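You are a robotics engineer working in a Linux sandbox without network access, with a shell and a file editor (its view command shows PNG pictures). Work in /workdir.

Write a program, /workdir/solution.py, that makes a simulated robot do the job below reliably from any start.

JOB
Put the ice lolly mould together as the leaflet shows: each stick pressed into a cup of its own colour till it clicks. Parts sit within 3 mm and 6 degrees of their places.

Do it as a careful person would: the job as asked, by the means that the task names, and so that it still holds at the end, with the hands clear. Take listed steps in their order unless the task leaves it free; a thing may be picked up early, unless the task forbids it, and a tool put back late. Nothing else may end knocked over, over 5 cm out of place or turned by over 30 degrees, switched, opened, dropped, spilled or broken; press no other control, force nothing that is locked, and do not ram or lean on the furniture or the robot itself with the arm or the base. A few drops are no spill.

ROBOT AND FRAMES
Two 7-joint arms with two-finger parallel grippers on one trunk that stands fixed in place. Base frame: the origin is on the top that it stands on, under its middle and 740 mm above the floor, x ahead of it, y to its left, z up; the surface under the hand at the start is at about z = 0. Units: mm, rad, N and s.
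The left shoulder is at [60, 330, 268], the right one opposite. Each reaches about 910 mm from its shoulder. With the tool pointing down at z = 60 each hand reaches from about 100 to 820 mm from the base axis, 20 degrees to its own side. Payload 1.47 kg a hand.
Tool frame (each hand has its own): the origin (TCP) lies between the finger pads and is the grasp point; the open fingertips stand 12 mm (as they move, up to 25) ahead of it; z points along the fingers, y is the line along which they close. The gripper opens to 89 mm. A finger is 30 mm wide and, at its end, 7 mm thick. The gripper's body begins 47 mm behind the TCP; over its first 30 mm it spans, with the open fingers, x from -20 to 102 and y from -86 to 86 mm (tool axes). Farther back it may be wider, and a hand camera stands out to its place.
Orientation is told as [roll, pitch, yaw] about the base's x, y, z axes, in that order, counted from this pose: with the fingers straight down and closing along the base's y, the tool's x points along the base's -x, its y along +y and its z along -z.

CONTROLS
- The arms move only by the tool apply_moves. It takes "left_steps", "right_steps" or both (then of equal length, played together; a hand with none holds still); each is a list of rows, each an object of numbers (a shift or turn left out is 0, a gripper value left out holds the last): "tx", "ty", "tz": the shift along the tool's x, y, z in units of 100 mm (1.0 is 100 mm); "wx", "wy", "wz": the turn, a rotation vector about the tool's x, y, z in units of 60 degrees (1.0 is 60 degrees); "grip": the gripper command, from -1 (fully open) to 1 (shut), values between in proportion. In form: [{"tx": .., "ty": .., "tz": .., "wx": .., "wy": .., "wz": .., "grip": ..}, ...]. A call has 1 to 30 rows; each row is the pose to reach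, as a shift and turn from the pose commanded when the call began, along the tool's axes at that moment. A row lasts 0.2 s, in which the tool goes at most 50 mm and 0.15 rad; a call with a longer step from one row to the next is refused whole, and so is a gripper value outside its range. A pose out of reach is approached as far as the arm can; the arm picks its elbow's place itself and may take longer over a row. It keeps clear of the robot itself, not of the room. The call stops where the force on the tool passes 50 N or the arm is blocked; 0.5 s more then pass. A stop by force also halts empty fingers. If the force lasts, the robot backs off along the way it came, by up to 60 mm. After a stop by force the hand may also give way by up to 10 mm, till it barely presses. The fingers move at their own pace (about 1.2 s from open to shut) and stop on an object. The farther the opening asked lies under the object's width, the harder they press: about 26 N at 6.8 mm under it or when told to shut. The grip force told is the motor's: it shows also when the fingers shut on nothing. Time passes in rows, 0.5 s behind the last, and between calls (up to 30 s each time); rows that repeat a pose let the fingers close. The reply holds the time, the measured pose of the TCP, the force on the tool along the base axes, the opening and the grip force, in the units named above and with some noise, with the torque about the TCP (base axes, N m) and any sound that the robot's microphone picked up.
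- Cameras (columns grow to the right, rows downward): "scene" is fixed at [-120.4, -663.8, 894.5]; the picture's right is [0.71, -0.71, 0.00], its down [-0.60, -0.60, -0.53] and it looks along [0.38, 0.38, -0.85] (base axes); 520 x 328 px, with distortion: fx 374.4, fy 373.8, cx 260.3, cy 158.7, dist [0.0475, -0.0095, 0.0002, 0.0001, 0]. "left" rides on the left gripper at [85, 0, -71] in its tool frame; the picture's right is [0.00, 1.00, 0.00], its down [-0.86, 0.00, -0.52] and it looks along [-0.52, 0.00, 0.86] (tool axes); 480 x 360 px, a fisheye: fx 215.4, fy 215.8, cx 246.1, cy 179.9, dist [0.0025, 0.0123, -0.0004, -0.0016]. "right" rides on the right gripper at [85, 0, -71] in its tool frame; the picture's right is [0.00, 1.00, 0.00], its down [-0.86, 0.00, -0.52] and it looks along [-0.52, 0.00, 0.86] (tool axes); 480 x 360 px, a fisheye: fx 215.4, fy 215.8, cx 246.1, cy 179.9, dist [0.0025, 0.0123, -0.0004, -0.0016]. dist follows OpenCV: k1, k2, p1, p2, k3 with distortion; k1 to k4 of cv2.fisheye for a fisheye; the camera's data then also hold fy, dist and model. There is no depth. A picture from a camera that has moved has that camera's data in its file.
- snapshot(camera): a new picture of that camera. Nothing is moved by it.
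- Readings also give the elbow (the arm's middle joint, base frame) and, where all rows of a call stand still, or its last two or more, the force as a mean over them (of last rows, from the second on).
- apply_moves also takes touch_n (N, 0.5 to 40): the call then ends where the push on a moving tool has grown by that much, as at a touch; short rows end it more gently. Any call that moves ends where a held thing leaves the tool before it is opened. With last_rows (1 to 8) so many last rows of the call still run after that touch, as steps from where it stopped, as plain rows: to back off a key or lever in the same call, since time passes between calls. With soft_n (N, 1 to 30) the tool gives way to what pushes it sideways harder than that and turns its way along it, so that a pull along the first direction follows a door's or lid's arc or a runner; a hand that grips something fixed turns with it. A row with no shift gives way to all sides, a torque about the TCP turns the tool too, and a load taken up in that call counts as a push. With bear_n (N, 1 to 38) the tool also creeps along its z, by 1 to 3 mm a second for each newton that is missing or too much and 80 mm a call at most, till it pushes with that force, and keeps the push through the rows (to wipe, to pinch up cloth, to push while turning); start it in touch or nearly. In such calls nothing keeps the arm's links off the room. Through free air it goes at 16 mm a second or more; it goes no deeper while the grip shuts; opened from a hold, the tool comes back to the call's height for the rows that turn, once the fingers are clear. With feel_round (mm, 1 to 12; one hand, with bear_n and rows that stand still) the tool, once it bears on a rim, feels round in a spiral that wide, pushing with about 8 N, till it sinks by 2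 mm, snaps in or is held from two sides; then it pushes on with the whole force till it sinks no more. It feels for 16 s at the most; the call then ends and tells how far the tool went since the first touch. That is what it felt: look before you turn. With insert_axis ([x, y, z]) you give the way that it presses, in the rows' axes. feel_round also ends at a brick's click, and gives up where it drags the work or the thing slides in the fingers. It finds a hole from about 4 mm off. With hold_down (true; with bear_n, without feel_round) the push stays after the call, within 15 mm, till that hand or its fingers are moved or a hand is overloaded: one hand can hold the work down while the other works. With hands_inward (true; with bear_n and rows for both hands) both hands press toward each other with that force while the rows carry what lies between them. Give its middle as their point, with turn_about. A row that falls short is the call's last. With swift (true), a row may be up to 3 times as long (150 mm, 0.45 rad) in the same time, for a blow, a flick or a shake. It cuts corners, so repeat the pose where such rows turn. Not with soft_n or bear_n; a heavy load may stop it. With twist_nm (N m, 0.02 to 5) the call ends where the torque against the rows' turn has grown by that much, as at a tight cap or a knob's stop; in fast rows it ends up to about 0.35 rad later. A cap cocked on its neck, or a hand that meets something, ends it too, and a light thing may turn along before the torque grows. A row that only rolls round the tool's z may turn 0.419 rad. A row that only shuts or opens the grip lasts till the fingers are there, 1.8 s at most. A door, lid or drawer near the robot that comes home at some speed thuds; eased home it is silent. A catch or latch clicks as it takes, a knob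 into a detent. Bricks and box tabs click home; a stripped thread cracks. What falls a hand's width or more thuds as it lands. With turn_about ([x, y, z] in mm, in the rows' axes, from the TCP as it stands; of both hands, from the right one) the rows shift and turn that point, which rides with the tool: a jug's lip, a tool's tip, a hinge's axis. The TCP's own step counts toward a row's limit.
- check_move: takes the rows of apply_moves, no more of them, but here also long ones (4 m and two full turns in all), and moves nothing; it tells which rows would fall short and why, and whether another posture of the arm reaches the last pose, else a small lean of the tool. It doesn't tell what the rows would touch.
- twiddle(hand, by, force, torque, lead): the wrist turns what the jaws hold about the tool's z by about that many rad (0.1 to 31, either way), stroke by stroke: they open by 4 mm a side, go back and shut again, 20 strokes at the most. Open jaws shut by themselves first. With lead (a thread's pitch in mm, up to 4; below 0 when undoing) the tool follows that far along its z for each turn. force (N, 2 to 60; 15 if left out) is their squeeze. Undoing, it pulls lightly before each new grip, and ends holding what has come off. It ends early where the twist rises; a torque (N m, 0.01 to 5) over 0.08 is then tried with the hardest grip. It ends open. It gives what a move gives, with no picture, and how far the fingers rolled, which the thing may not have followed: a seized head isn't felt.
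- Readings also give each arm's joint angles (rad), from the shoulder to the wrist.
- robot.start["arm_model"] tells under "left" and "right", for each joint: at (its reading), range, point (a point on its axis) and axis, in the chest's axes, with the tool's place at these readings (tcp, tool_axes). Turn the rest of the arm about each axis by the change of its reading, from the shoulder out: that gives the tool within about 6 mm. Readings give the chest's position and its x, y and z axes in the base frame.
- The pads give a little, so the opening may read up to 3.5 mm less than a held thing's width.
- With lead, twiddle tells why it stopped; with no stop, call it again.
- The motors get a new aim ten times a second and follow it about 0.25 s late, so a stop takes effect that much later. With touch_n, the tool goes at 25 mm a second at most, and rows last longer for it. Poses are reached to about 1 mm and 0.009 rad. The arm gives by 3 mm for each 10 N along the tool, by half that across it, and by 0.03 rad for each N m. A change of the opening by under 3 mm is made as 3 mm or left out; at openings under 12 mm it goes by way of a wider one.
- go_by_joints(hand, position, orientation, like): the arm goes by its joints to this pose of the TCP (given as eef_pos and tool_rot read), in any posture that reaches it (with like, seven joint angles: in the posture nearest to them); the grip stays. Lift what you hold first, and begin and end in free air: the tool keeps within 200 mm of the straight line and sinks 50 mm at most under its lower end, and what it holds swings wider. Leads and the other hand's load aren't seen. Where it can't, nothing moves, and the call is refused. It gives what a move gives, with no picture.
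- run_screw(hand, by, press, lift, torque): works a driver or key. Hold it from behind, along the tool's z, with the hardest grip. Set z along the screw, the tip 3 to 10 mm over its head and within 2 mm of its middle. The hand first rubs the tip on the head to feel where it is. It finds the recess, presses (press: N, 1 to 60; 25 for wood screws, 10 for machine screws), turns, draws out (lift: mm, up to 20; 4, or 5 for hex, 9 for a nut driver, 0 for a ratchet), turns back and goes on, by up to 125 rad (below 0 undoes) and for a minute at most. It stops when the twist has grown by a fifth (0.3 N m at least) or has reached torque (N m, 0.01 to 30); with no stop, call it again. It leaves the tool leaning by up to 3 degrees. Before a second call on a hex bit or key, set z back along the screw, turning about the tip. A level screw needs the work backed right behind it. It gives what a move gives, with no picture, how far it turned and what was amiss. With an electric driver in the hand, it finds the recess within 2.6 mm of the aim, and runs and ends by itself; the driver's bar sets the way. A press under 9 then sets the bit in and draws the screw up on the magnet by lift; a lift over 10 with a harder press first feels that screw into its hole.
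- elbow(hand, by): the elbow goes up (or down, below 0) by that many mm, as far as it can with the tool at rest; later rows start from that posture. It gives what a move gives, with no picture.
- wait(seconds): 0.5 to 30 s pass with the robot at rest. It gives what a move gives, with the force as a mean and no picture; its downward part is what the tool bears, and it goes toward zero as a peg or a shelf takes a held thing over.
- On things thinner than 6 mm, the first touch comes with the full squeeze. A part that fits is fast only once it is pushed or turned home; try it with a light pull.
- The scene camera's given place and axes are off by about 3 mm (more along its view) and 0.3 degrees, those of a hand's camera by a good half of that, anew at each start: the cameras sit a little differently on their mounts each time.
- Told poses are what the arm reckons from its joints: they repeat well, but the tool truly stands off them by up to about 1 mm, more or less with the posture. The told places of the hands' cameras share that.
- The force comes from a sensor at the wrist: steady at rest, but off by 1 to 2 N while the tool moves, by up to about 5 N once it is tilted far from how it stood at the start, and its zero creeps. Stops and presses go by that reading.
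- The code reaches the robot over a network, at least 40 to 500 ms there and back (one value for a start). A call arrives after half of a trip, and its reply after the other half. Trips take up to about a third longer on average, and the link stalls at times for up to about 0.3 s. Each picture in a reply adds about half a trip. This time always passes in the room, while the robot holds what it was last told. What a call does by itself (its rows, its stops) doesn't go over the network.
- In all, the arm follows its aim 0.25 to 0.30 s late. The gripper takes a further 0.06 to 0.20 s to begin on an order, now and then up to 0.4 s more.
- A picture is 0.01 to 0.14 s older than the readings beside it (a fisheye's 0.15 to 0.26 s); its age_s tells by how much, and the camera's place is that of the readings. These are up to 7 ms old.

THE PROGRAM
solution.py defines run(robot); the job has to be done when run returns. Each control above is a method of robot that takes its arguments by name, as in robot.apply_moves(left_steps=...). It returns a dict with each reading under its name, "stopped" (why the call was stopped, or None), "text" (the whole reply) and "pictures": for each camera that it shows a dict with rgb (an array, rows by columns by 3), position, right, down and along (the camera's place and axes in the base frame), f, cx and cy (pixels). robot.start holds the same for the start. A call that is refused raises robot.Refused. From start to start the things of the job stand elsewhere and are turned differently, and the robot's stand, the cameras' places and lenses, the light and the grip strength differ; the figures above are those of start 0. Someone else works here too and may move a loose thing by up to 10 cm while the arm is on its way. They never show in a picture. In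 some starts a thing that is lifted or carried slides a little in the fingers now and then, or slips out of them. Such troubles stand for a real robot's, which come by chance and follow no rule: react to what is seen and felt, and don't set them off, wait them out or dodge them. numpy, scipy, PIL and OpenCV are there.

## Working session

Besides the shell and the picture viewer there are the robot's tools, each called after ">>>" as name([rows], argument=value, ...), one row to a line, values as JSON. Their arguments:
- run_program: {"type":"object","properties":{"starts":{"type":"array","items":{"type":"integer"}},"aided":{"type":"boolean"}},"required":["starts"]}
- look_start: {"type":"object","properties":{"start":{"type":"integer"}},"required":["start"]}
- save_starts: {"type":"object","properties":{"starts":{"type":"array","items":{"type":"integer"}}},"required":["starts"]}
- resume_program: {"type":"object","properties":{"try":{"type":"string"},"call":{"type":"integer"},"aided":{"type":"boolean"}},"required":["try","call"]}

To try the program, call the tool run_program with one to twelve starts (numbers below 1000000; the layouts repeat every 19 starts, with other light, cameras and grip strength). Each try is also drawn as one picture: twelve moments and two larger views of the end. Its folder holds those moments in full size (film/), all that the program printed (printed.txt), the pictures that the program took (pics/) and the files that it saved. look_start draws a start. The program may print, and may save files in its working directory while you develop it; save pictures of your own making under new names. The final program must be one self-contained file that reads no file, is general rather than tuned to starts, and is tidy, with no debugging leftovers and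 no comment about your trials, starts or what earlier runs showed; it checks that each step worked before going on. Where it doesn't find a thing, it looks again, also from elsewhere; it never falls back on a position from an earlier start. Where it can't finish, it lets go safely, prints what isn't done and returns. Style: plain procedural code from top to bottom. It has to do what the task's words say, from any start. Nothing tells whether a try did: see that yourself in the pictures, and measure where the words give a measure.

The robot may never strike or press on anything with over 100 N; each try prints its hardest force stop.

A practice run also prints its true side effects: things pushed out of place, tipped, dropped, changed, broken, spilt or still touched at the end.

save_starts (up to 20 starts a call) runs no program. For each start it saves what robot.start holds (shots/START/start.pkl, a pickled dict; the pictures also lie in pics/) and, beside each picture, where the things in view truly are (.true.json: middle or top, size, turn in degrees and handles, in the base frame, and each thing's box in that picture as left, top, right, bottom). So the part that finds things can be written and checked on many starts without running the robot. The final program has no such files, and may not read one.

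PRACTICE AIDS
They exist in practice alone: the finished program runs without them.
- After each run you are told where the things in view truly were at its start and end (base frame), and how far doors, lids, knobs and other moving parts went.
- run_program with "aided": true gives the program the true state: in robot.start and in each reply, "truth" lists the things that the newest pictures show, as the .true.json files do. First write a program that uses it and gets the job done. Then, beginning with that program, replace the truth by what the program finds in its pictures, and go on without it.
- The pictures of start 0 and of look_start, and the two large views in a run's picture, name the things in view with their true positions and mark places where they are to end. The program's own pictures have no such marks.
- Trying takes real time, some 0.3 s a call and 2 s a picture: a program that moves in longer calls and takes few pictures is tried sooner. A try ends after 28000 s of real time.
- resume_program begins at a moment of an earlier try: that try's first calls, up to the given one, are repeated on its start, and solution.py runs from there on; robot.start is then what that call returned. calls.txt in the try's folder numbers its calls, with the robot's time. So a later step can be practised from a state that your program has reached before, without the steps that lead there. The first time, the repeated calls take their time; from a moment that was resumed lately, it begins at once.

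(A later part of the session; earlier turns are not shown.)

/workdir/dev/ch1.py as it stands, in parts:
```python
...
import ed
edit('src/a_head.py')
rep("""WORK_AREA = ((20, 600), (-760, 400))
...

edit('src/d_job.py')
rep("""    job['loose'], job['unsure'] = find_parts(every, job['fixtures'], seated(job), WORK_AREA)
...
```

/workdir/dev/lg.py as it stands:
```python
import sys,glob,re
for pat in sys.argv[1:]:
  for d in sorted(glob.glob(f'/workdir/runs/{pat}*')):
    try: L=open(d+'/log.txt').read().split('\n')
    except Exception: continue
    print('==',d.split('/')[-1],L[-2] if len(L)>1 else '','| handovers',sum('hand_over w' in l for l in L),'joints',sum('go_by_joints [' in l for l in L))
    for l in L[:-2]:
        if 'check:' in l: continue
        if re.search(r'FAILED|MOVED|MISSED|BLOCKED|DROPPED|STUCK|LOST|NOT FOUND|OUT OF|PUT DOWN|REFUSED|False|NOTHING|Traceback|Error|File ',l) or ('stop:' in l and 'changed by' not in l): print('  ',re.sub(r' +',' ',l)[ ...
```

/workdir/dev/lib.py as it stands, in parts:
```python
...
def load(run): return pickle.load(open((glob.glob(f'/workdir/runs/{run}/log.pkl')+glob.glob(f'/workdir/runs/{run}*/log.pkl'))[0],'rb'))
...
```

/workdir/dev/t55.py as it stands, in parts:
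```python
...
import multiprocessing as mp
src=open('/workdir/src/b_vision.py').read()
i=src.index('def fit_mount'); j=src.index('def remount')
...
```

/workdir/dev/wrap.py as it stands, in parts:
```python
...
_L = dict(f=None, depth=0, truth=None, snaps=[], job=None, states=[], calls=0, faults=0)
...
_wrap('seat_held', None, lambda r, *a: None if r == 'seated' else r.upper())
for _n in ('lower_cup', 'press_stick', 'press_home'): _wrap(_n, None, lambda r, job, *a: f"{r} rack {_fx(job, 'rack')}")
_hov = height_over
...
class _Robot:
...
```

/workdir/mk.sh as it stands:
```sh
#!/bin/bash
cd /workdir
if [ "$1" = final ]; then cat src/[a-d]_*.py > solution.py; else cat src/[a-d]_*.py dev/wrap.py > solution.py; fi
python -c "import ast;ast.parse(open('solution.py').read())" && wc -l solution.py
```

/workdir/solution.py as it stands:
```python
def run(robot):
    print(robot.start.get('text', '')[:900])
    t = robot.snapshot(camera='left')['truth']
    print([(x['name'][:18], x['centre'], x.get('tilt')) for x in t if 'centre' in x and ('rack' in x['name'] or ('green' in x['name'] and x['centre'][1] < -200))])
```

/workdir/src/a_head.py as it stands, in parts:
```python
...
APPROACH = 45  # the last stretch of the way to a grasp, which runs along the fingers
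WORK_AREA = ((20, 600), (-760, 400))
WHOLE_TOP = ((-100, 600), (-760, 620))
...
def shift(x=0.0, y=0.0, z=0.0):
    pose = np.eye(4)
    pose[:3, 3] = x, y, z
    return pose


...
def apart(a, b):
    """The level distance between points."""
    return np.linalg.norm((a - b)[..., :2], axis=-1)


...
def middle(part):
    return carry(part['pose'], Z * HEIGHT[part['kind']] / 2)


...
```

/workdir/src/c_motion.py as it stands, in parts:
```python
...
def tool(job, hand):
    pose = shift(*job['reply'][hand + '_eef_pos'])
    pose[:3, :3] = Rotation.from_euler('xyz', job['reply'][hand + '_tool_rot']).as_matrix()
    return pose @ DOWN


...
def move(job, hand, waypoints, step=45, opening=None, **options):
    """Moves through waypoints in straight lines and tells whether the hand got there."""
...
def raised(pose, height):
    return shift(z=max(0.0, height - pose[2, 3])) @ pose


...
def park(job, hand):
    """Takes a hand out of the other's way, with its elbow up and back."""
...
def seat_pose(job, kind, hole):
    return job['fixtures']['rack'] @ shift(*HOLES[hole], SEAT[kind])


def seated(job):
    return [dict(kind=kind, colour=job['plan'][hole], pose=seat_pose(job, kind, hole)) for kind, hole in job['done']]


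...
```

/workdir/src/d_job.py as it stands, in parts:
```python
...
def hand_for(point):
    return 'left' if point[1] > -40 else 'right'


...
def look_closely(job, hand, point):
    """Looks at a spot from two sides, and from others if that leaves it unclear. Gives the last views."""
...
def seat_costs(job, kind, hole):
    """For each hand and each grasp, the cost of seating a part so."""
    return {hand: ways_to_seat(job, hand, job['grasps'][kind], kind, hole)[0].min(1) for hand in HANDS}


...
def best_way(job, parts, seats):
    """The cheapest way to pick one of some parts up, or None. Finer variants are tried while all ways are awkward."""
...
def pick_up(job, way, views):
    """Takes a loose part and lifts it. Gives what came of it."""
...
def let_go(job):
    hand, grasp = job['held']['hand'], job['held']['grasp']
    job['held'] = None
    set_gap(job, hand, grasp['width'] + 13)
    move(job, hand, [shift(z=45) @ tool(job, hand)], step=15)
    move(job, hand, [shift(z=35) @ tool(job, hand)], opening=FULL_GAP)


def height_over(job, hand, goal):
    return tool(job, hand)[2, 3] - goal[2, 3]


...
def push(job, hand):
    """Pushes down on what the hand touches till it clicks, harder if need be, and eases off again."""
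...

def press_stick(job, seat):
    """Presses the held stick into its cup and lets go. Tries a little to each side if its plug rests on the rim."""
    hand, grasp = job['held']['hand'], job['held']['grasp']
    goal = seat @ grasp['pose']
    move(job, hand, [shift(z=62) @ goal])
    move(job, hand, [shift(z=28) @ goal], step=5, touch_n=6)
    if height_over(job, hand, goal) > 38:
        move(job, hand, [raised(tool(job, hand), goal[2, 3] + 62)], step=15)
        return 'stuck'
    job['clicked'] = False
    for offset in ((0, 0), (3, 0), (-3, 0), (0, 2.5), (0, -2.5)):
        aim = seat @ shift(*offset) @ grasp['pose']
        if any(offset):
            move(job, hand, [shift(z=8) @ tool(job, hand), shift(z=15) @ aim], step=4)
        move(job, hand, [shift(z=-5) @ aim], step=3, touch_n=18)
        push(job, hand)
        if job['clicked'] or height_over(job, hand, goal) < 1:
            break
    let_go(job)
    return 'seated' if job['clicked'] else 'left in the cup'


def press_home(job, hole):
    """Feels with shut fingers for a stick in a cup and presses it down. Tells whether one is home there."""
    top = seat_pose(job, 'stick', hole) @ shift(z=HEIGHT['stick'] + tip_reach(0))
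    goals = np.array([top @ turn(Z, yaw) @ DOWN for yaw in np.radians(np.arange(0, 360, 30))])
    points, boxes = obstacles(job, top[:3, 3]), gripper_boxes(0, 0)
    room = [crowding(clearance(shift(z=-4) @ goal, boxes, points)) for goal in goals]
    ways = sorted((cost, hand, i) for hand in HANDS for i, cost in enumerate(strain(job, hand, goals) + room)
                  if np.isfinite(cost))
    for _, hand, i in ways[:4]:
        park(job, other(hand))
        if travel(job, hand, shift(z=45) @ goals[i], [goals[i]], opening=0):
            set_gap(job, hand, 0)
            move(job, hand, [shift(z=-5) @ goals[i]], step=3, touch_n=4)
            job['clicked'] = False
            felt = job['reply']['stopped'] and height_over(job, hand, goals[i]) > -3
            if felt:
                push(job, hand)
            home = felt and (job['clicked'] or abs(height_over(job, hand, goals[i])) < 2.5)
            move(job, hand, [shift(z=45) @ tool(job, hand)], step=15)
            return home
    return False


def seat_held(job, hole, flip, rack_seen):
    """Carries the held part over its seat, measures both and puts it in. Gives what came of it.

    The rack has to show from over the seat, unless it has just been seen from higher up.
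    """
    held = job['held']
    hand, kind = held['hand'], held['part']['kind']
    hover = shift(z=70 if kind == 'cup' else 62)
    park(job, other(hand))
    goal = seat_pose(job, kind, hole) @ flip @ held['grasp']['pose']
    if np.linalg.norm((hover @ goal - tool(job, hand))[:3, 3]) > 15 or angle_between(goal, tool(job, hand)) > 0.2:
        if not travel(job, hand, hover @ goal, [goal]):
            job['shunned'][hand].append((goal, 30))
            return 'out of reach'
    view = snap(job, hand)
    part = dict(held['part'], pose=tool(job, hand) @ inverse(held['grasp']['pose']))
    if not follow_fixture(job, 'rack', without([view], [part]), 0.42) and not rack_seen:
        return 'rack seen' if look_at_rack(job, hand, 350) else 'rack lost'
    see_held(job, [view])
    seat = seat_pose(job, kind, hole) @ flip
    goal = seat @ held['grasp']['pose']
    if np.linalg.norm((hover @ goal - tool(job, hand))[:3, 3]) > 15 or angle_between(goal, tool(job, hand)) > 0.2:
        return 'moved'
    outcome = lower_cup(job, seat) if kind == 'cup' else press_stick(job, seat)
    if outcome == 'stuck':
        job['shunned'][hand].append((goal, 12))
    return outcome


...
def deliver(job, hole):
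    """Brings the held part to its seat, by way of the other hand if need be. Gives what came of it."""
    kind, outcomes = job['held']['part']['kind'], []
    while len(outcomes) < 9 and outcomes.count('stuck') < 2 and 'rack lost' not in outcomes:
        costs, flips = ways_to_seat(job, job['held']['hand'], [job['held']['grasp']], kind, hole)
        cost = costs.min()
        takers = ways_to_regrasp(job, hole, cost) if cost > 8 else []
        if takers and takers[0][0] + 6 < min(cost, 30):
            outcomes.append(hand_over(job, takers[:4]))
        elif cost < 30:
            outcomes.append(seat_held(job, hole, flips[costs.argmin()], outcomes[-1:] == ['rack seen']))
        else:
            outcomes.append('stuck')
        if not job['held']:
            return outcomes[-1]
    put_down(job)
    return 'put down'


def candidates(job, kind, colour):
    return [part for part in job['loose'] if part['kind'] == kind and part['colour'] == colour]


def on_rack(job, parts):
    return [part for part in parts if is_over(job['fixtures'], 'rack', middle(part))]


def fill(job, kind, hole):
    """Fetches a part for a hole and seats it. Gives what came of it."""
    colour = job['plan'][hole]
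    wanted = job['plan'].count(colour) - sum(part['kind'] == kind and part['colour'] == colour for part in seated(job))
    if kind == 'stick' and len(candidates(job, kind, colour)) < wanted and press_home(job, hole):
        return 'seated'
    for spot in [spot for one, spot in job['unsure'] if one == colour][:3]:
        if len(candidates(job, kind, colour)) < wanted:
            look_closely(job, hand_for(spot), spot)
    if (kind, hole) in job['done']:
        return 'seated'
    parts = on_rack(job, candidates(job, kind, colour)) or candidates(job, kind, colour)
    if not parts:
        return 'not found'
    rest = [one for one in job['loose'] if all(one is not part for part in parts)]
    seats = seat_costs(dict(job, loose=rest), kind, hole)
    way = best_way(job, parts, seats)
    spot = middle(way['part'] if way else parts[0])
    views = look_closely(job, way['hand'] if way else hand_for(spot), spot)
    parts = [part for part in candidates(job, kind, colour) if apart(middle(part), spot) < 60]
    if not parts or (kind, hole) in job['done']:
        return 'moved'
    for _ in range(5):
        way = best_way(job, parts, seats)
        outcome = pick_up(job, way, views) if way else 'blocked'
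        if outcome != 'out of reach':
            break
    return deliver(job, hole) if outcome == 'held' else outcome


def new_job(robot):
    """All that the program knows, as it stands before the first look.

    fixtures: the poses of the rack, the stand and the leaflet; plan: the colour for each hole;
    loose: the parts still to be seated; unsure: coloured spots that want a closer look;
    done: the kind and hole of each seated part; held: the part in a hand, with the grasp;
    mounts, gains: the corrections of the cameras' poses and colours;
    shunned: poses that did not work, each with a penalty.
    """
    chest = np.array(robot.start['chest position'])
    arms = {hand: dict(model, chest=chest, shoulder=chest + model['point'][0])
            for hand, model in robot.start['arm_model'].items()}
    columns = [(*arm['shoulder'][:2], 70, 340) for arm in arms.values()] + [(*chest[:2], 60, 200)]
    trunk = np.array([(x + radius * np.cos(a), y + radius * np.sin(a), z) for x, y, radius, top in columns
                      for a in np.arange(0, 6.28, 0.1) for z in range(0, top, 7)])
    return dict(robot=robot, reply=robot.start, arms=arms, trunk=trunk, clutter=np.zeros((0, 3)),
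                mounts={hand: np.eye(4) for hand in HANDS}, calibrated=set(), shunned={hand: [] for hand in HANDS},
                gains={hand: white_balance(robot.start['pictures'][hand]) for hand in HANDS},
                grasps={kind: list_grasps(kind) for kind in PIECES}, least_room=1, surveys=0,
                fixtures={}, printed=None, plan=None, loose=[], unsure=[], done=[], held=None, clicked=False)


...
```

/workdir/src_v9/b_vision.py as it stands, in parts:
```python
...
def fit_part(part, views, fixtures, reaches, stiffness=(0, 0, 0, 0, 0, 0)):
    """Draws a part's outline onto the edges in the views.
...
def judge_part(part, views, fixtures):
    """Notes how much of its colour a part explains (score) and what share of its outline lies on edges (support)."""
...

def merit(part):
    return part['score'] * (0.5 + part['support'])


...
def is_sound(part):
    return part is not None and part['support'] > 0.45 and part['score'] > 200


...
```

```bash
cd /workdir; cp -r src src_v10; python - <<'E'
import re
p='src/b_vision.py'; s=open(p).read()
s=s.replace('''def merit(part):
''','''def match_on_rim(colour, seat, views, fixtures):
    """The stick that best fits the views, of those whose plug lies on the rim of a seated cup."""
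    fits = [fit_part(dict(kind='stick', colour=colour, pose=seat @ shift(x, y, 6)), views, fixtures, (5, 4, 3, 2),
                     (0, 0, 3, 3, 3, 1)) for x in range(-10, 11, 5) for y in (-4, 0, 4)]
    return max((judge_part(fit, views, fixtures) for fit in fits), key=lambda fit: fit['support'])


def merit(part):
''')
open(p,'w').write(s)

p='src/a_head.py'; s=open(p).read()
s=s.replace('''WORK_AREA =''','''RETRIES = ((0, 0), (0, 2), (0, -2), (2.5, 0), (-2.5, 0))  # where a stick is aimed, in turn, if it meets its cup's rim
WORK_AREA =''',1)
open(p,'w').write(s)

p='src/d_job.py'; s=open(p).read()
a=s.index('def press_stick'); b=s.index('def press_home')
s=s[:a]+'''def press_stick(job, seat):
    """Presses the held stick into its cup and lets go. Lifts it out again if its blade or its plug meets the rim."""
    hand = job['held']['hand']
    goal = seat @ job['held']['grasp']['pose']
    move(job, hand, [shift(z=62) @ goal])
    move(job, hand, [shift(z=12) @ goal], step=5, touch_n=6)
    job['clicked'], entered = False, height_over(job, hand, goal) < 38
    if entered:
        move(job, hand, [shift(z=-5) @ goal], step=3, touch_n=18)
        push(job, hand)
    if job['clicked'] or height_over(job, hand, goal) < 1:
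        let_go(job)
        return 'seated' if job['clicked'] else 'left in the cup'
    move(job, hand, [raised(tool(job, hand), goal[2, 3] + 62)], step=15)
    return 'on the rim' if entered else 'stuck'


'''+s[b:]
s=s.replace('''    """Feels with shut fingers for a stick in a cup and presses it down. Tells whether one is home there."""''',
'''    """Feels with shut fingers for a stick in a cup and presses it down. Gives what came of it."""''')
s=s.replace('''            home = felt and (job['clicked'] or abs(height_over(job, hand, goals[i])) < 2.5)
            move(job, hand, [shift(z=45) @ tool(job, hand)], step=15)
            return home
    return False
''','''            home = job['clicked'] or abs(height_over(job, hand, goals[i])) < 2.5
            move(job, hand, [shift(z=45) @ tool(job, hand)], step=15)
            return 'empty' if not felt else 'seated' if home else 'on the rim'
    return 'out of reach'
''')
s=s.replace('''def seat_held(job, hole, flip, rack_seen):
    """Carries the held part over its seat, measures both and puts it in. Gives what came of it.

    The rack has to show from over the seat, unless it has just been seen from higher up.
''','''def seat_held(job, hole, flip, outcomes):
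    """Carries the held part over its seat, measures both and puts it in. Gives what came of it.

    The rack has to show from over the seat, unless the outcomes so far tell that it has just been seen from higher up.
''')
s=s.replace("0.42) and not rack_seen:","0.42) and outcomes[-1:] != ['rack seen']:")
s=s.replace('''    seat = seat_pose(job, kind, hole) @ flip
    goal = seat @ held''','''    seat = seat_pose(job, kind, hole) @ shift(*RETRIES[outcomes.count('on the rim')]) @ flip
    goal = seat @ held''')
s=s.replace('''    while len(outcomes) < 9 and outcomes.count('stuck') < 2 and 'rack lost' not in outcomes:
''','''    while (len(outcomes) < 11 and outcomes.count('stuck') < 2 and outcomes.count('on the rim') < len(RETRIES)
           and 'rack lost' not in outcomes):
''')
s=s.replace("flips[costs.argmin()], outcomes[-1:] == ['rack seen']))","flips[costs.argmin()], outcomes))")
a=s.index('def fill'); b=s.index('def new_job')
s=s[:a]+'''def fetch(job, hole, parts, seats, views):
    """Picks up the handiest of some parts that the views show, and seats it. Gives what came of it."""
    for _ in range(5):
        way = best_way(job, parts, seats)
        outcome = pick_up(job, way, views) if way else 'blocked'
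        if outcome != 'out of reach':
            break
    return deliver(job, hole) if outcome == 'held' else outcome


def reseat_stick(job, hole):
    """Takes a stick that lies on its cup's rim and puts it in anew. Gives what came of it."""
    spot = seat_pose(job, 'stick', hole)[:3, 3]
    views = look_closely(job, hand_for(spot), spot)
    part = views and match_on_rim(job['plan'][hole], seat_pose(job, 'stick', hole), views, job['fixtures'])
    if not part or not is_sound(part):
        return 'not found'
    job['loose'] = [one for one in job['loose'] if apart(middle(one), spot) > 25]
    return fetch(job, hole, [part], seat_costs(job, 'stick', hole), views)


def fill(job, kind, hole):
    """Finds a part for a hole and seats it. Gives what came of it."""
    colour = job['plan'][hole]
    wanted = job['plan'].count(colour) - sum(part['kind'] == kind and part['colour'] == colour for part in seated(job))
    if kind == 'stick' and len(candidates(job, kind, colour)) < wanted:
        outcome = press_home(job, hole)
        if outcome in ('seated', 'on the rim'):
            return outcome if outcome == 'seated' else reseat_stick(job, hole)
    for spot in [spot for one, spot in job['unsure'] if one == colour][:3]:
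        if len(candidates(job, kind, colour)) < wanted:
            look_closely(job, hand_for(spot), spot)
    if (kind, hole) in job['done']:
        return 'seated'
    parts = on_rack(job, candidates(job, kind, colour)) or candidates(job, kind, colour)
    if not parts:
        return 'not found'
    rest = [one for one in job['loose'] if all(one is not part for part in parts)]
    seats = seat_costs(dict(job, loose=rest), kind, hole)
    way = best_way(job, parts, seats)
    spot = middle(way['part'] if way else parts[0])
    views = look_closely(job, way['hand'] if way else hand_for(spot), spot)
    parts = [part for part in candidates(job, kind, colour) if apart(middle(part), spot) < 60]
    if not parts or (kind, hole) in job['done']:
        return 'moved'
    return fetch(job, hole, parts, seats, views)


'''+s[b:]
open(p,'w').write(s)
E
awk 'length>120{print FILENAME": "FNR}' src/*.py; diff src_v10/d_job.py src/d_job.py | grep -c '^[<>]'
```

```text
86
```

```bash
cd /workdir; python - <<'E'
import pickle
r=pickle.load(open('/workdir/runs/033_start163/rec.pkl','rb'))
pickle.dump(r['states'][56],open('dev/st163b.pkl','wb'))
print(r['states'][56]['calls'])
E
sed -i "s/for _n in ('lower_cup', 'press_stick', 'press_home'):/for _n in ('lower_cup', 'press_stick', 'press_home', 'reseat_stick'):/" dev/wrap.py
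./mk.sh; cat >> solution.py <<'E'

def run(robot):
    robot.start.setdefault('arm_model', _MODEL)
    for h in HANDS:
        if h not in robot.start['pictures']: robot.start['pictures'][h] = robot.snapshot(camera=h)['pictures'][h]
    _L['f'] = open('log.txt', 'w')
    R = _Robot(robot)
    job = new_job(R); _L['job'] = job
    import pickle
    st = pickle.load(open('/workdir/dev/st163b.pkl','rb'))
    job.update(st['job']); job['reply'] = robot.wait(seconds=0.5)
    for i in range(3):
        o = fill(job, 'stick', 5); print(o)
        if o == 'seated': break
    for h in HANDS: park(job, h)
E
```

```text
421
1806 solution.py
```

>>> resume_program(try="033_start163", call=421, aided=true)

```text
start 163: the program ran to its end; ended at 851 s after 70 calls; force stops 0; side effects: none; picture: runs/036_start163/film.png
truly, at the start (base frame, mm): lolly rack middle [251.0, -215.0, 30.0], turned -81.0 degrees; purple lolly cup middle [242.0, -27.0, 46.0], turned -90.0 degrees; orange lolly cup middle [385.0, 31.0, 38.0], turned 147.0 degrees; green lolly cup middle [284.0, 51.0, 46.0], turned -78.0 degrees; green lolly cup middle [300.0, -58.0, 46.0], turned -68.0 degrees; orange lolly cup middle [382.0, -58.0, 38.0], turned -113.0 degrees; purple lolly cup middle [322.0, 117.0, 46.0], turned -90.0 degrees; purple lolly stick middle [322.0, -455.0, 55.0], turned -90.0 degrees; orange lolly stick middle [242.0, -383.0, 55.0], turned -90.0 degrees; green lolly stick middle [229.0, -597.0, 18.0], turned -113.0 degrees; green lolly stick middle [322.0, -383.0, 55.0], turned -90.0 degrees; orange lolly stick middle [291.0, -550.0, 26.0], turned -131.0 degrees; purple lolly stick middle [242.0, -455.0, 55.0], turned -90.0 degrees; lolly mould leaflet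 middle [558.0, -146.0, 133.0], turned -86.0 degrees; blue school t-shirt middle [500.0, 224.0, 32.0], its own corners (two of the hem, then the upper outer ends) [[421.0, 220.0, 1.0], [493.0, 228.0, 1.0], [549.0, 126.0, 1.0], [445.0, 301.0, 1.0]], the middle of its top edge [584.0, 202.0, 5.0], 20% lying open; lolly cup board middle [282.0, 45.0, 4.0], turned -90.0 degrees
truly, at the end (base frame, mm): lolly rack middle [257.0, -229.0, 30.0], turned -81.0 degrees; purple lolly cup middle [215.0, -173.0, 46.0], turned -81.0 degrees; orange lolly cup middle [225.0, -234.0, 46.0], turned -81.0 degrees; green lolly cup middle [278.0, -163.0, 46.0], turned -81.0 degrees; green lolly cup middle [236.0, -295.0, 46.0], turned -81.0 degrees; orange lolly cup middle [288.0, -223.0, 46.0], turned -81.0 degrees; purple lolly cup middle [298.0, -285.0, 46.0], turned -81.0 degrees; purple lolly stick middle [298.0, -285.0, 76.0], turned -81.0 degrees; orange lolly stick middle [288.0, -223.0, 76.0], turned -80.0 degrees; green lolly stick middle [236.0, -296.0, 76.0], turned -81.0 degrees; green lolly stick middle [278.0, -163.0, 76.0], turned -80.0 degrees; orange lolly stick middle [225.0, -234.0, 76.0], turned 100.0 degrees; purple lolly stick middle [215.0, -173.0, 76.0], turned -81.0 degrees; lolly stick board middle [282.0, -455.0, 28.0], turned -90.0 degrees; blue school t-shirt middle [500.0, 224.0, 32.0], its own corners (two of the hem, then the upper outer ends) [[421.0, 220.0, 1.0], [493.0, 228.0, 1.0], [549.0, 126.0, 1.0], [445.0, 301.0, 1.0]], the middle of its top edge [584.0, 202.0, 5.0], 20% lying open
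moved
seated
```

```bash
cd /workdir; cut -c1-220 runs/036_start163/log.txt
```

```text
 730.6 c0   fill stick 5 green S0
 740.1 c6     stop: stopped in row 15 (right hand): the force on the tool changed by as mu  [([237.1, -285.0, 148.3], [-0.5, 0.1, 0.9])]
 743.8 c6     off [-0.1, -0.3, 6.1] F [-0.5, 0.1, 0.9]
 748.5 c9     off [1.7, -0.0, 6.0] F [-2.9, -0.3, 15.6]
 750.1 c10    press_home -> on the rim rack [259.1, -218.4] y-81.0
 758.5 c17    check: right hand would fall short: row 2, 3, 4, 5, 6 (row 2: the arm would meet the robot's body; short by 16.0 mm and 0.192 rad; another posture of the arm reaches the last pose)
 758.5 c18    check: right hand would fall short: row 3, 4, 5, 6, 7, 8 (row 3: the arm would meet the robot's body; short by 15.0 mm and 0.192 rad; another posture of the arm reaches the last pose)
 773.4 c25    look_closely -> right [237.0, -285.0, 33.0] views 2 P3 loose 1 gr-stick[239.0, -286.0, 80.0] t1 y99 sup0.64 sc587 ERR[1.2, 0.0, -2.3] dt1 dy-0 S1
 773.4 c25    pick_up right cost 4.8 w8 z[0.0, 0.0, -1.0] tip[0.0, 0.0, 62.0] spare 22 skew 0
 773.4 c26      check: right hand would fall short: row 8, 9, 10 (row 8: joint 2, 7 at its end (1 is at the shoulder); short by 4.0 mm and 0.244 rad; another posture of the arm reaches the last pose)
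 773.4 c27      check: right hand would fall short: row 9, 10, 11, 12 (row 9: joint 2, 7 at its end (1 is at the shoulder); short by 13.0 mm and 0.367 rad; another posture of the arm reaches the last pose)
 787.4 c31    pick_up -> MOVED
 787.4 c31    reseat_stick -> moved rack [257.5, -229.1] y-81.0 ERR[0.5, -0.1] -1.0
 787.4 c31  fill -> MOVED
 787.4 c31  fill stick 5 green S2
 791.5 c35    stop: stopped in row 16 (right hand): the force on the tool changed by as mu  [([235.8, -295.5, 148.4], [0.2, -0.6, 0.4])]
 795.4 c35    off [0.2, -0.2, 6.2] F [0.2, -0.6, 0.4]
 800.1 c38    off [2.3, 1.3, 5.8] F [-1.4, 0.5, 15.1]
 801.6 c39    press_home -> on the rim rack [257.5, -229.1] y-81.0 ERR[0.5, -0.1] -1.0
 811.4 c46    look_closely -> right [236.0, -295.0, 33.0] views 2 P6 loose 0  S3
 811.4 c46    pick_up right cost 4.8 w8 z[0.0, 0.0, -1.0] tip[0.0, 0.0, 62.0] spare 22 skew 0
 828.8 c51      close_on -> True gap 8.1 off [0.3, 0.2, 0.4]
 831.6 c54      see_held -> right gr-stick[237.0, -286.0, 171.0] t1 y-81 sup0.85 sc29 ERR[0.2, -0.5, -0.8] dt1 dy-0 w8 z[0.0, -0.0, -1.0] tip[-0.4, -0.0, 60.3] gap 8.1 P8 S4
 833.6 c57    see_held -> right gr-stick[236.0, -296.0, 137.0] t0 y-81 sup0.67 sc18 ERR[-0.4, -1.1, -1.1] dt-1 dy0 w8 z[0.0, -0.0, -1.0] tip[-0.5, 0.0, 60.4] gap 8.1 P9 S5
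 834.9 c59    stop: stopped in row 10 (right hand): the force on the tool changed by as mu  [([235.6, -294.6, 138.1], [-0.2, -0.5, -0.5])]
 837.7 c59    off [0.1, 0.3, 20.0] F [-0.2, -0.5, -0.5]
 837.7 c60    sound: None snap [([236.3, -295.1, 117.7], [-1.0, 1.0, 6.8])]
 845.5 c64    press_stick -> seated rack [257.2, -229.1] y-80.8 ERR[0.2, -0.1] -0.8
 845.5 c64    reseat_stick -> seated rack [257.2, -229.1] y-80.8 ERR[0.2, -0.1] -0.8
 845.5 c64  fill -> seated
 848.5 c67  go_by_joints ['right'] [410.0, -640.0, 290.0] like [-0.7, -0.0, -0.0, 1.9, -0.0, 1.3, -2.3] q [-0.7, -0.0, -0.1, 1.9, 0.0, 1.3, -2.3]
```

```bash
cd /workdir; ./mk.sh; cat >> solution.py <<'E'
_seat_held = seat_held
def seat_held(job, hole, flip, outcomes):
    global RETRIES
    RETRIES = ((0, 4), (5, 0), (0, -4), (-5, 0), (3, 3), (-3, 3))[hole:hole + 1] + ((0, 0), (0, 2), (0, -2), (2.5, 0)) if job['held']['part']['kind'] == 'stick' else ((0, 0),) * 5
    return _seat_held(job, hole, flip, outcomes)
E
```

```text
1806 solution.py
```

>>> run_program(starts=[182,171,175], aided=true)

```text
start 182: the program ran to its end; ended at 922 s after 452 calls; force stops 0; side effects: none; picture: runs/037_start182/film.png
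truly, at the start (base frame, mm): lolly rack middle [251.0, -215.0, 30.0], turned -81.0 degrees; purple lolly cup middle [242.0, -27.0, 46.0], turned -90.0 degrees; orange lolly cup middle [385.0, 31.0, 38.0], turned 147.0 degrees; green lolly cup middle [284.0, 51.0, 46.0], turned -78.0 degrees; green lolly cup middle [300.0, -58.0, 46.0], turned -68.0 degrees; orange lolly cup middle [382.0, -58.0, 38.0], turned -113.0 degrees; purple lolly cup middle [322.0, 117.0, 46.0], turned -90.0 degrees; purple lolly stick middle [322.0, -455.0, 55.0], turned -90.0 degrees; orange lolly stick middle [242.0, -383.0, 55.0], turned -90.0 degrees; green lolly stick middle [229.0, -597.0, 18.0], turned -113.0 degrees; green lolly stick middle [322.0, -383.0, 55.0], turned -90.0 degrees; orange lolly stick middle [291.0, -550.0, 26.0], turned -131.0 degrees; purple lolly stick middle [242.0, -455.0, 55.0], turned -90.0 degrees; lolly mould leaflet middle [558.0, -146.0, 133.0], turned -86.0 degrees; blue school t-shirt middle [500.0, 224.0, 32.0], its own corners (two of the hem, then the upper outer ends) [[421.0, 220.0, 1.0], [493.0, 228.0, 1.0], [549.0, 126.0, 1.0], [445.0, 301.0, 1.0]], the middle of its top edge [584.0, 202.0, 5.0], 20% lying open; lolly cup board middle [282.0, 45.0, 4.0], turned -90.0 degrees
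truly, at the end (base frame, mm): lolly rack middle [263.0, -215.0, 30.0], turned -80.0 degrees; purple lolly cup middle [221.0, -160.0, 46.0], turned 100.0 degrees; orange lolly cup middle [232.0, -221.0, 46.0], turned -79.0 degrees; green lolly cup middle [284.0, -148.0, 46.0], turned -79.0 degrees; green lolly cup middle [243.0, -282.0, 46.0], turned -80.0 degrees; orange lolly cup middle [295.0, -209.0, 46.0], turned -80.0 degrees; purple lolly cup middle [306.0, -270.0, 46.0], turned -80.0 degrees; purple lolly stick middle [306.0, -271.0, 76.0], turned -81.0 degrees; orange lolly stick middle [296.0, -210.0, 77.0], turned 100.0 degrees; green lolly stick middle [243.0, -282.0, 76.0], turned -80.0 degrees; green lolly stick middle [284.0, -148.0, 76.0], turned -79.0 degrees; orange lolly stick middle [232.0, -221.0, 75.0], turned 101.0 degrees; purple lolly stick middle [221.0, -161.0, 77.0], turned 101.0 degrees; lolly stick board middle [283.0, -455.0, 28.0], turned -90.0 degrees; blue school t-shirt middle [500.0, 224.0, 32.0], its own corners (two of the hem, then the upper outer ends) [[421.0, 220.0, 1.0], [493.0, 228.0, 1.0], [549.0, 126.0, 1.0], [445.0, 301.0, 1.0]], the middle of its top edge [584.0, 202.0, 5.0], 20% lying open
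The mould is put together.

start 171: the program ran to its end; ended at 2247 s after 1080 calls; force stops 0; side effects: none; picture: runs/037_start171/film.png
truly, at the start (base frame, mm): lolly rack middle [268.0, -145.0, 30.0], turned -84.0 degrees; purple lolly cup middle [248.0, 39.0, 46.0], turned -91.0 degrees; orange lolly cup middle [435.0, 134.0, 14.0], turned 88.0 degrees; green lolly cup middle [316.0, 132.0, 46.0], turned -175.0 degrees; green lolly cup middle [314.0, 13.0, 46.0], turned 46.0 degrees; orange lolly cup middle [250.0, 111.0, 46.0], turned -91.0 degrees; purple lolly cup middle [386.0, 32.0, 38.0], turned 146.0 degrees; purple lolly stick middle [322.0, -405.0, 55.0], turned -90.0 degrees; orange lolly stick middle [242.0, -333.0, 55.0], turned -90.0 degrees; green lolly stick middle [274.0, -526.0, 18.0], turned 6.0 degrees; green lolly stick middle [322.0, -333.0, 55.0], turned -90.0 degrees; orange lolly stick middle [378.0, -508.0, 16.0], turned -56.0 degrees; purple lolly stick middle [93.0, -506.0, 18.0], turned 33.0 degrees; lolly mould leaflet middle [533.0, -168.0, 133.0], turned -91.0 degrees; dial middle [800.0, -190.0, 208.0], turned to 0.0 degrees (shut 0.0, open 355.0); lolly cup board middle [290.0, 110.0, 4.0], turned -91.0 degrees
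truly, at the end (base frame, mm): lolly rack middle [291.0, -169.0, 30.0], turned -84.0 degrees; purple lolly cup middle [252.0, -111.0, 46.0], turned -84.0 degrees; orange lolly cup middle [259.0, -173.0, 46.0], turned 96.0 degrees; green lolly cup middle [266.0, -234.0, 46.0], turned 96.0 degrees; green lolly cup middle [315.0, -105.0, 46.0], turned 96.0 degrees; orange lolly cup middle [322.0, -166.0, 46.0], turned 96.0 degrees; purple lolly cup middle [329.0, -227.0, 46.0], turned 96.0 degrees; purple lolly stick middle [329.0, -228.0, 76.0], turned -83.0 degrees; orange lolly stick middle [322.0, -167.0, 77.0], turned -84.0 degrees; green lolly stick middle [266.0, -234.0, 76.0], turned 96.0 degrees; green lolly stick middle [315.0, -105.0, 76.0], turned 97.0 degrees; orange lolly stick middle [260.0, -174.0, 75.0], turned -84.0 degrees; purple lolly stick middle [252.0, -111.0, 76.0], turned -84.0 degrees; lolly stick board middle [282.0, -405.0, 28.0], turned -90.0 degrees; blue school t-shirt middle [500.0, 274.0, 32.0], its own corners (two of the hem, then the upper outer ends) [[421.0, 269.0, 1.0], [493.0, 278.0, 1.0], [549.0, 176.0, 1.0], [445.0, 351.0, 1.0]], the middle of its top edge [584.0, 252.0, 5.0], 20% lying open
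truly, parts that move: dial turns from 0 (shut) to 355 (open) degrees: 0 at the start, 0 to 0 on the way, 0 at the end
Not done: the orange stick for hole 2.

start 175: the program ran to its end; ended at 981 s after 603 calls; force stops 0; side effects: none; picture: runs/037_start175/film.png
truly, at the start (base frame, mm): lolly rack middle [296.0, -194.0, 30.0], turned -138.0 degrees; purple lolly cup middle [242.0, -27.0, 46.0], turned -90.0 degrees; orange lolly cup middle [380.0, -3.0, 38.0], turned -107.0 degrees; green lolly cup middle [209.0, 114.0, 46.0], turned -2.0 degrees; green lolly cup middle [306.0, -3.0, 46.0], turned -72.0 degrees; orange lolly cup middle [242.0, 45.0, 46.0], turned -90.0 degrees; purple lolly cup middle [322.0, 117.0, 46.0], turned -90.0 degrees; purple lolly stick middle [313.0, -462.0, 55.0], turned -87.0 degrees; orange lolly stick middle [267.0, -420.0, 26.0], turned 20.0 degrees; green lolly stick middle [183.0, -548.0, 22.0], turned -5.0 degrees; green lolly stick middle [359.0, -368.0, 22.0], turned 157.0 degrees; orange lolly stick middle [317.0, -534.0, 55.0], turned -87.0 degrees; purple lolly stick middle [233.0, -466.0, 55.0], turned -87.0 degrees; lolly cup board middle [282.0, 45.0, 4.0], turned -90.0 degrees; lolly stick board middle [273.0, -464.0, 28.0], turned -87.0 degrees; lolly mould leaflet middle [560.0, -262.0, 133.0], turned -88.0 degrees
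truly, at the end (base frame, mm): lolly rack middle [307.0, -185.0, 30.0], turned -141.0 degrees; purple lolly cup middle [335.0, -121.0, 46.0], turned -141.0 degrees; orange lolly cup middle [327.0, -209.0, 46.0], turned 39.0 degrees; green lolly cup middle [240.0, -199.0, 46.0], turned 39.0 degrees; green lolly cup middle [375.0, -170.0, 46.0], turned 39.0 degrees; orange lolly cup middle [286.0, -160.0, 46.0], turned 39.0 degrees; purple lolly cup middle [280.0, -249.0, 46.0], turned 39.0 degrees; purple lolly stick middle [280.0, -249.0, 76.0], turned -141.0 degrees; orange lolly stick middle [286.0, -160.0, 76.0], turned -141.0 degrees; green lolly stick middle [375.0, -170.0, 76.0], turned 40.0 degrees; green lolly stick middle [240.0, -199.0, 77.0], turned 39.0 degrees; orange lolly stick middle [327.0, -209.0, 76.0], turned 39.0 degrees; purple lolly stick middle [335.0, -121.0, 76.0], turned 39.0 degrees; lolly stick board middle [274.0, -466.0, 28.0], turned -87.0 degrees; blue school t-shirt middle [500.0, 224.0, 32.0], its own corners (two of the hem, then the upper outer ends) [[421.0, 220.0, 1.0], [493.0, 228.0, 1.0], [549.0, 126.0, 1.0], [445.0, 301.0, 1.0]], the middle of its top edge [584.0, 202.0, 5.0], 20% lying open
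The mould is put together.
```

```bash
cd /workdir; python dev/lg.py 037 | grep -v REFUSED | cut -c1-200 | head -70
```

```text
== 037_start171 2246.5 c1080END cpu 240 real 2357 done 11 | handovers 4 joints 32
    706.4 c347 fill -> NOT FOUND
    838.0 c408 fill -> BLOCKED
    909.1 c432 fill -> MOVED
    964.4 c462 fill -> NOT FOUND
   1097.9 c524 fill -> NOT FOUND
   1236.4 c591 fill -> NOT FOUND
   1375.2 c658 fill -> NOT FOUND
   1512.2 c725 fill -> NOT FOUND
   1647.3 c792 fill -> NOT FOUND
== 037_start175  980.6 c603 END cpu 139 real 1183 done 12 | handovers 4 joints 8
    617.4 c378 TRUTH MOVED lolly rack [294.0, -196.0, 30.0] -140.0 -> [296.0, -191.0, 30.0] -140.0
    935.4 c573 TRUTH MOVED lolly rack [298.0, -188.0, 30.0] -141.0 -> [303.0, -184.0, 30.0] -141.0
== 037_start182  922.0 c452 END cpu 112 real 992 done 12 | handovers 2 joints 2
```

```bash
cd /workdir; for s in 171 182 175; do echo == $s; grep -E "fill stick| off |press_|sound|stop:|reseat" runs/037_start$s/log.txt | grep -v close_on | awk '/fill stick/{f=1} f' | sed 's/  */ /g' | cut -c1-170 | head -46; done
```

```text
== 171
 458.2 c224 fill stick 0 green S28
 503.7 c246 off [-0.3, -0.3, 12.2] F [0.0, 0.0, 0.2]
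 503.7 c247 stop: stopped in row 6 (right hand): the force on the tool changed by as muc [([299.3, -77.8, 120.4], [0.0, 0.0, 1.4])]
 511.5 c250 off [2.2, 2.8, 2.3] F [-0.1, 1.2, 10.5]
 513.3 c251 press_stick -> on the rim rack [269.2, -143.8] y-84.4 ERR[0.2, 0.2] -0.4
 515.3 c254 stop: stopped in row 10 (right hand): the force on the tool changed by as mu [([296.3, -76.3, 132.0], [-0.1, 0.0, -0.1])]
 518.4 c254 off [0.3, 0.6, 20.5] F [-0.1, 0.0, -0.1]
 518.4 c255 sound: None snap [([297.3, -76.0, 110.7], [-1.4, 0.1, 7.2])]
 527.5 c259 press_stick -> seated rack [270.5, -142.3] y-84.4 ERR[-0.5, -0.3] -0.4
 527.5 c259 fill stick 1 orange S33
 576.1 c281 off [-0.2, 0.1, 11.5] F [-0.3, 0.0, 0.3]
 576.1 c282 stop: stopped in row 6 (right hand): the force on the tool changed by as muc [([304.6, -143.2, 124.0], [-0.1, 0.0, 0.1])]
 583.8 c285 off [1.6, 2.2, -1.2] F [1.1, 2.8, 7.0]
 589.4 c288 press_stick -> left in the cup rack [271.2, -141.3] y-84.5 ERR[0.2, 0.7] 0.5
 589.4 c288 fill stick 2 purple S37
 630.1 c307 off [0.4, -0.5, 11.6] F [-0.1, 0.3, 0.2]
 630.1 c308 stop: stopped in row 6 (right hand): the force on the tool changed by as muc [([306.6, -199.8, 121.1], [0.1, 0.1, 0.3])]
 637.9 c311 off [1.7, 1.7, 0.6] F [1.3, 0.0, 9.3]
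 643.3 c314 press_stick -> left in the cup rack [272.7, -141.1] y-84.9 ERR[-0.3, 1.9] 0.1
 643.3 c314 fill stick 1 orange S41
 653.6 c320 stop: stopped in row 16 (left hand): the force on the tool changed by as muc [([304.6, -138.5, 146.8], [-0.1, 0.3, 0.7])]
 657.8 c320 off [0.0, -0.2, 4.6] F [-0.1, 0.3, 0.7]
 663.3 c323 off [2.2, -1.3, 4.2] F [-2.2, 3.1, 18.8]
 665.1 c324 press_home -> on the rim rack [272.7, -141.1] y-84.9 ERR[-0.3, 1.9] 0.1
 706.4 c347 reseat_stick -> not found rack [274.0, -143.5] y-84.8 ERR[0.0, 0.5] 0.2
 760.2 c377 fill stick 2 purple S44
 794.9 c387 stop: stopped in row 17 (left hand): the force on the tool changed by as muc [([313.3, -202.4, 148.3], [0.3, 0.3, 1.5])]
 799.1 c387 off [1.0, -0.1, 6.1] F [0.3, 0.3, 1.5]
 804.7 c390 off [2.3, -4.1, 5.4] F [2.1, 0.3, 18.9]
 804.7 c391 sound: None snap [([313.6, -202.6, 179.1], [0.3, 0.5, 0.4])]
 806.5 c391 press_home -> on the rim rack [274.8, -143.4] y-84.8 ERR[0.8, 0.6] 0.2
 838.0 c408 reseat_stick -> blocked rack [274.6, -146.4] y-84.7 ERR[0.6, -0.4] 0.3
 838.0 c408 fill stick 2 purple S46
 869.2 c414 stop: stopped in row 17 (left hand): the force on the tool changed by as muc [([312.6, -205.2, 143.0], [-0.2, 0.2, 1.4])]
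 873.5 c414 off [0.3, -0.0, 0.8] F [-0.2, 0.2, 1.4]
 879.0 c417 off [3.3, -2.5, 0.2] F [-0.3, 0.5, 18.8]
 880.8 c418 press_home -> seated rack [274.6, -146.4] y-84.7 ERR[0.6, -0.4] 0.3
 880.8 c418 fill stick 3 purple S47
 909.1 c432 fill stick 1 orange S49
 919.9 c438 stop: stopped in row 16 (left hand): the force on the tool changed by as muc [([307.9, -145.2, 147.1], [-0.4, -0.1, 1.3])]
 924.0 c438 off [-0.0, 0.3, 4.9] F [-0.4, -0.1, 1.3]
 929.5 c441 off [3.5, -2.5, 4.5] F [0.5, 0.6, 15.9]
 931.3 c442 press_home -> on the rim rack [276.1, -148.7] y-84.3 ERR[0.1, 0.3] -0.3
 964.4 c462 reseat_stick -> not found rack [278.5, -151.6] y-84.3 ERR[0.5, 0.4] -0.3
1012.0 c487 fill stick 1 orange S52
1039.3 c495 stop: stopped in row 16 (left hand): the force on the tool changed by as muc [([311.3, -148.9, 147.0], [-0.2, -0.4, 1.2])]
== 182
 387.6 c195 fill stick 0 green S25
 433.9 c217 off [-0.1, -0.7, 11.6] F [0.4, -0.3, -0.3]
 433.9 c218 stop: stopped in row 6 (right hand): the force on the tool changed by as muc [([278.2, -147.7, 120.8], [0.5, -0.3, 0.9])]
 441.8 c221 off [2.1, 1.9, 3.9] F [0.3, 1.3, 9.4]
 443.6 c222 press_stick -> on the rim rack [251.3, -214.8] y-81.0 ERR[0.3, -0.8] 0.0
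 445.7 c225 stop: stopped in row 11 (right hand): the force on the tool changed by as mu [([274.2, -146.5, 135.4], [0.1, 0.0, -0.3])]
 449.0 c225 off [-0.2, 0.4, 19.4] F [0.1, 0.0, -0.3]
 449.0 c226 sound: None snap [([275.1, -146.6, 114.4], [-0.1, -1.2, 7.6])]
 458.1 c230 press_stick -> seated rack [252.2, -212.8] y-81.1 ERR[0.2, 0.2] -0.1
 458.1 c230 fill stick 1 orange S30
 506.8 c252 off [-0.1, -0.4, 12.6] F [0.1, -0.1, -0.1]
 506.8 c253 stop: stopped in row 6 (right hand): the force on the tool changed by as muc [([284.0, -213.5, 123.0], [0.3, 0.2, 1.5])]
 514.6 c256 off [1.3, 0.6, 2.2] F [1.0, 2.6, 7.9]
 516.4 c257 press_stick -> on the rim rack [251.5, -213.6] y-81.3 ERR[-0.5, -0.6] -0.3
 521.7 c260 off [0.3, -0.5, 11.5] F [0.4, -0.7, 0.2]
 529.5 c264 off [1.0, 1.5, -0.6] F [2.0, 0.8, 6.1]
 529.5 c265 sound: None snap [([284.4, -208.9, 114.6], [0.4, -0.1, -0.2])]
 535.1 c267 press_stick -> seated rack [252.2, -215.6] y-81.6 ERR[0.2, -0.6] 0.4
 535.1 c267 fill stick 2 purple S35
 582.9 c289 off [-0.3, -0.4, 11.3] F [0.2, -0.1, 0.2]
 582.9 c290 stop: stopped in row 6 (right hand): the force on the tool changed by as muc [([291.8, -272.2, 120.8], [0.6, -0.3, 0.9])]
 590.8 c293 off [2.4, 0.1, 4.9] F [1.2, 0.2, 9.1]
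 592.7 c294 press_stick -> on the rim rack [253.5, -214.4] y-81.5 ERR[0.5, 0.6] 0.5
 594.7 c297 stop: stopped in row 10 (right hand): the force on the tool changed by as mu [([296.3, -271.9, 135.2], [0.5, -0.2, -0.2])]
 597.8 c297 off [0.4, 0.0, 19.0] F [0.5, -0.2, -0.2]
 597.8 c298 sound: None snap [([296.7, -271.6, 114.4], [-1.5, 0.1, 7.0])]
 607.1 c302 press_stick -> seated rack [254.7, -214.8] y-81.4 ERR[0.7, 0.2] -0.4
 607.1 c302 fill stick 3 purple S40
 653.2 c324 off [-0.0, -0.4, 12.0] F [0.4, -0.2, 0.4]
 653.2 c325 stop: stopped in row 6 (right hand): the force on the tool changed by as muc [([212.9, -152.5, 120.0], [0.3, -0.3, 1.0])]
 661.2 c328 off [2.7, 2.6, 3.3] F [1.6, 1.4, 9.0]
 663.0 c329 press_stick -> on the rim rack [253.9, -215.5] y-81.3 ERR[-0.1, -0.5] -0.3
 668.5 c332 off [0.7, 0.3, 11.4] F [0.1, -0.4, 0.0]
 676.2 c336 off [1.9, 2.4, 1.4] F [1.9, 0.7, 11.2]
 678.2 c337 press_stick -> on the rim rack [254.9, -213.9] y-81.3 ERR[-1.1, -0.9] -0.3
 691.8 c343 off [-0.8, -0.1, 12.5] F [-0.2, 0.5, 0.4]
 694.0 c345 sound: None snap [([217.3, -153.6, 113.2], [-4.3, -4.2, 24.6])]
 703.0 c349 press_stick -> seated rack [254.9, -212.0] y-80.5 ERR[-0.1, -0.0] -0.5
 703.0 c349 fill stick 4 orange S46
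 782.8 c384 off [-0.3, 0.3, 11.7] F [0.4, 1.4, 0.1]
 782.8 c385 stop: stopped in row 6 (left hand): the force on the tool changed by as much [([228.2, -208.4, 129.7], [0.6, 0.7, 1.1])]
 790.9 c388 off [3.0, -4.1, 4.1] F [1.3, 0.4, 16.0]
 792.8 c389 press_stick -> on the rim rack [258.2, -211.6] y-80.3 ERR[0.2, -0.6] -0.3
 798.2 c392 off [-0.2, -0.0, 12.3] F [0.4, 1.0, 0.2]
 800.5 c394 sound: None snap [([229.3, -211.0, 122.7], [-2.8, 7.9, 24.2])]
 809.4 c398 press_stick -> seated rack [260.7, -214.1] y-80.3 ERR[-0.3, -1.1] -0.3
== 175
 324.8 c202 fill stick 0 green S25
 389.0 c245 off [-0.5, -0.4, 12.5] F [-0.4, 0.1, -0.8]
 395.4 c249 off [1.3, -3.4, 1.8] F [-2.1, 4.4, 19.9]
 397.0 c250 press_stick -> on the rim rack [293.2, -192.2] y-138.8 ERR[-0.8, 0.8] 0.2
 401.0 c253 off [0.3, 0.4, 11.2] F [0.2, -0.2, -0.4]
 402.8 c255 sound: None snap [([363.7, -179.3, 110.5], [-3.2, 7.4, 24.4])]
 409.8 c259 press_stick -> seated rack [294.6, -193.4] y-139.2 ERR[-0.4, 0.6] -0.2
 409.8 c259 fill stick 1 orange S33
 456.3 c283 off [-0.7, -0.4, 12.0] F [1.0, 0.6, -0.1]
 456.3 c284 stop: stopped in row 6 (right hand): the force on the tool changed by as muc [([312.5, -222.1, 120.4], [0.7, 0.6, 0.2])]
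 462.7 c287 off [2.7, 0.8, 1.5] F [3.4, 2.4, 8.0]
 464.3 c288 press_stick -> on the rim rack [294.9, -194.7] y-139.4 ERR[-1.1, -0.7] -0.4
 468.0 c291 off [0.4, -0.1, 12.6] F [0.6, 0.6, 0.1]
 468.0 c292 stop: stopped in row 6 (right hand): the force on the tool changed by as muc [([314.5, -220.2, 115.9], [1.0, 0.8, 0.6])]
 470.0 c293 sound: None snap [([315.8, -219.4, 112.1], [-1.8, -0.4, 19.9])]
 477.0 c297 press_stick -> seated rack [292.8, -196.4] y-139.9 ERR[-0.2, -0.4] 0.1
 477.0 c297 fill stick 2 purple S38
 511.8 c316 off [0.2, -0.1, 11.4] F [0.7, 0.6, 0.2]
 511.8 c317 stop: stopped in row 6 (right hand): the force on the tool changed by as muc [([264.5, -257.5, 131.2], [0.4, 0.7, 1.6])]
 518.1 c320 off [1.8, 0.7, -0.9] F [2.2, 2.1, 9.8]
 522.4 c323 press_stick -> left in the cup rack [293.3, -196.6] y-140.0 ERR[0.3, -0.6] 0.0
 522.4 c323 fill stick 2 purple S42
 526.7 c327 stop: stopped in row 15 (right hand): the force on the tool changed by as mu [([267.0, -261.1, 148.0], [0.5, 0.6, 0.8])]
 530.5 c327 off [0.6, -0.1, 5.8] F [0.5, 0.6, 0.8]
 534.9 c330 off [2.0, 0.1, 5.8] F [2.1, 0.4, 7.9]
 536.3 c331 press_home -> on the rim rack [293.3, -196.6] y-140.0 ERR[0.3, -0.6] 0.0
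 576.8 c357 sound: None snap [([266.2, -257.0, 152.3], [1.4, 0.0, -0.3])]
 579.4 c357 off [0.2, -0.9, 12.5] F [1.4, 0.0, -0.3]
 585.6 c361 off [3.9, 1.8, -28.5] F [2.8, 2.7, 10.3]
 590.0 c364 press_stick -> left in the cup rack [294.1, -196.0] y-139.9 ERR[0.1, 0.0] 0.1
 590.0 c364 reseat_stick -> left in the cup rack [294.1, -196.0] y-139.9 ERR[0.1, 0.0] 0.1
 590.0 c364 fill stick 2 purple S46
 600.1 c371 stop: stopped in row 17 (right hand): the force on the tool changed by as mu [([267.3, -260.0, 142.4], [1.0, 0.9, 0.9])]
 604.1 c371 off [-0.0, 0.4, 0.2] F [1.0, 0.9, 0.9]
 608.5 c374 off [1.2, 0.5, 0.1] F [1.0, 1.8, 10.5]
 610.0 c375 press_home -> seated rack [294.1, -196.0] y-139.9 ERR[0.1, 0.0] 0.1
 610.0 c375 fill stick 3 purple S47
 650.1 c397 off [-1.2, 0.1, 11.7] F [1.4, 0.7, 0.2]
 650.1 c398 stop: stopped in row 5 (right hand): the force on the tool changed by as muc [([327.1, -123.3, 122.5], [0.9, 0.7, 0.9])]
 656.2 c401 off [2.0, 2.2, 4.0] F [2.6, 3.1, 8.8]
 657.6 c402 press_stick -> on the rim rack [294.9, -191.3] y-140.6 ERR[-1.1, -0.3] -0.6
 661.8 c405 off [-0.7, -0.8, 12.3] F [1.1, 0.7, 0.1]
 661.8 c406 stop: stopped in row 6 (right hand): the force on the tool changed by as muc snap [([326.1, -123.3, 113.2], [2.0, 1.0, 1.4])]
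 668.4 c410 press_stick -> seated rack [296.0, -188.4] y-141.5 ERR[-1.0, -0.4] -0.5
 668.4 c410 fill stick 4 orange S52
 770.1 c468 off [0.6, -0.0, 10.9] F [0.8, 0.6, 0.0]
```

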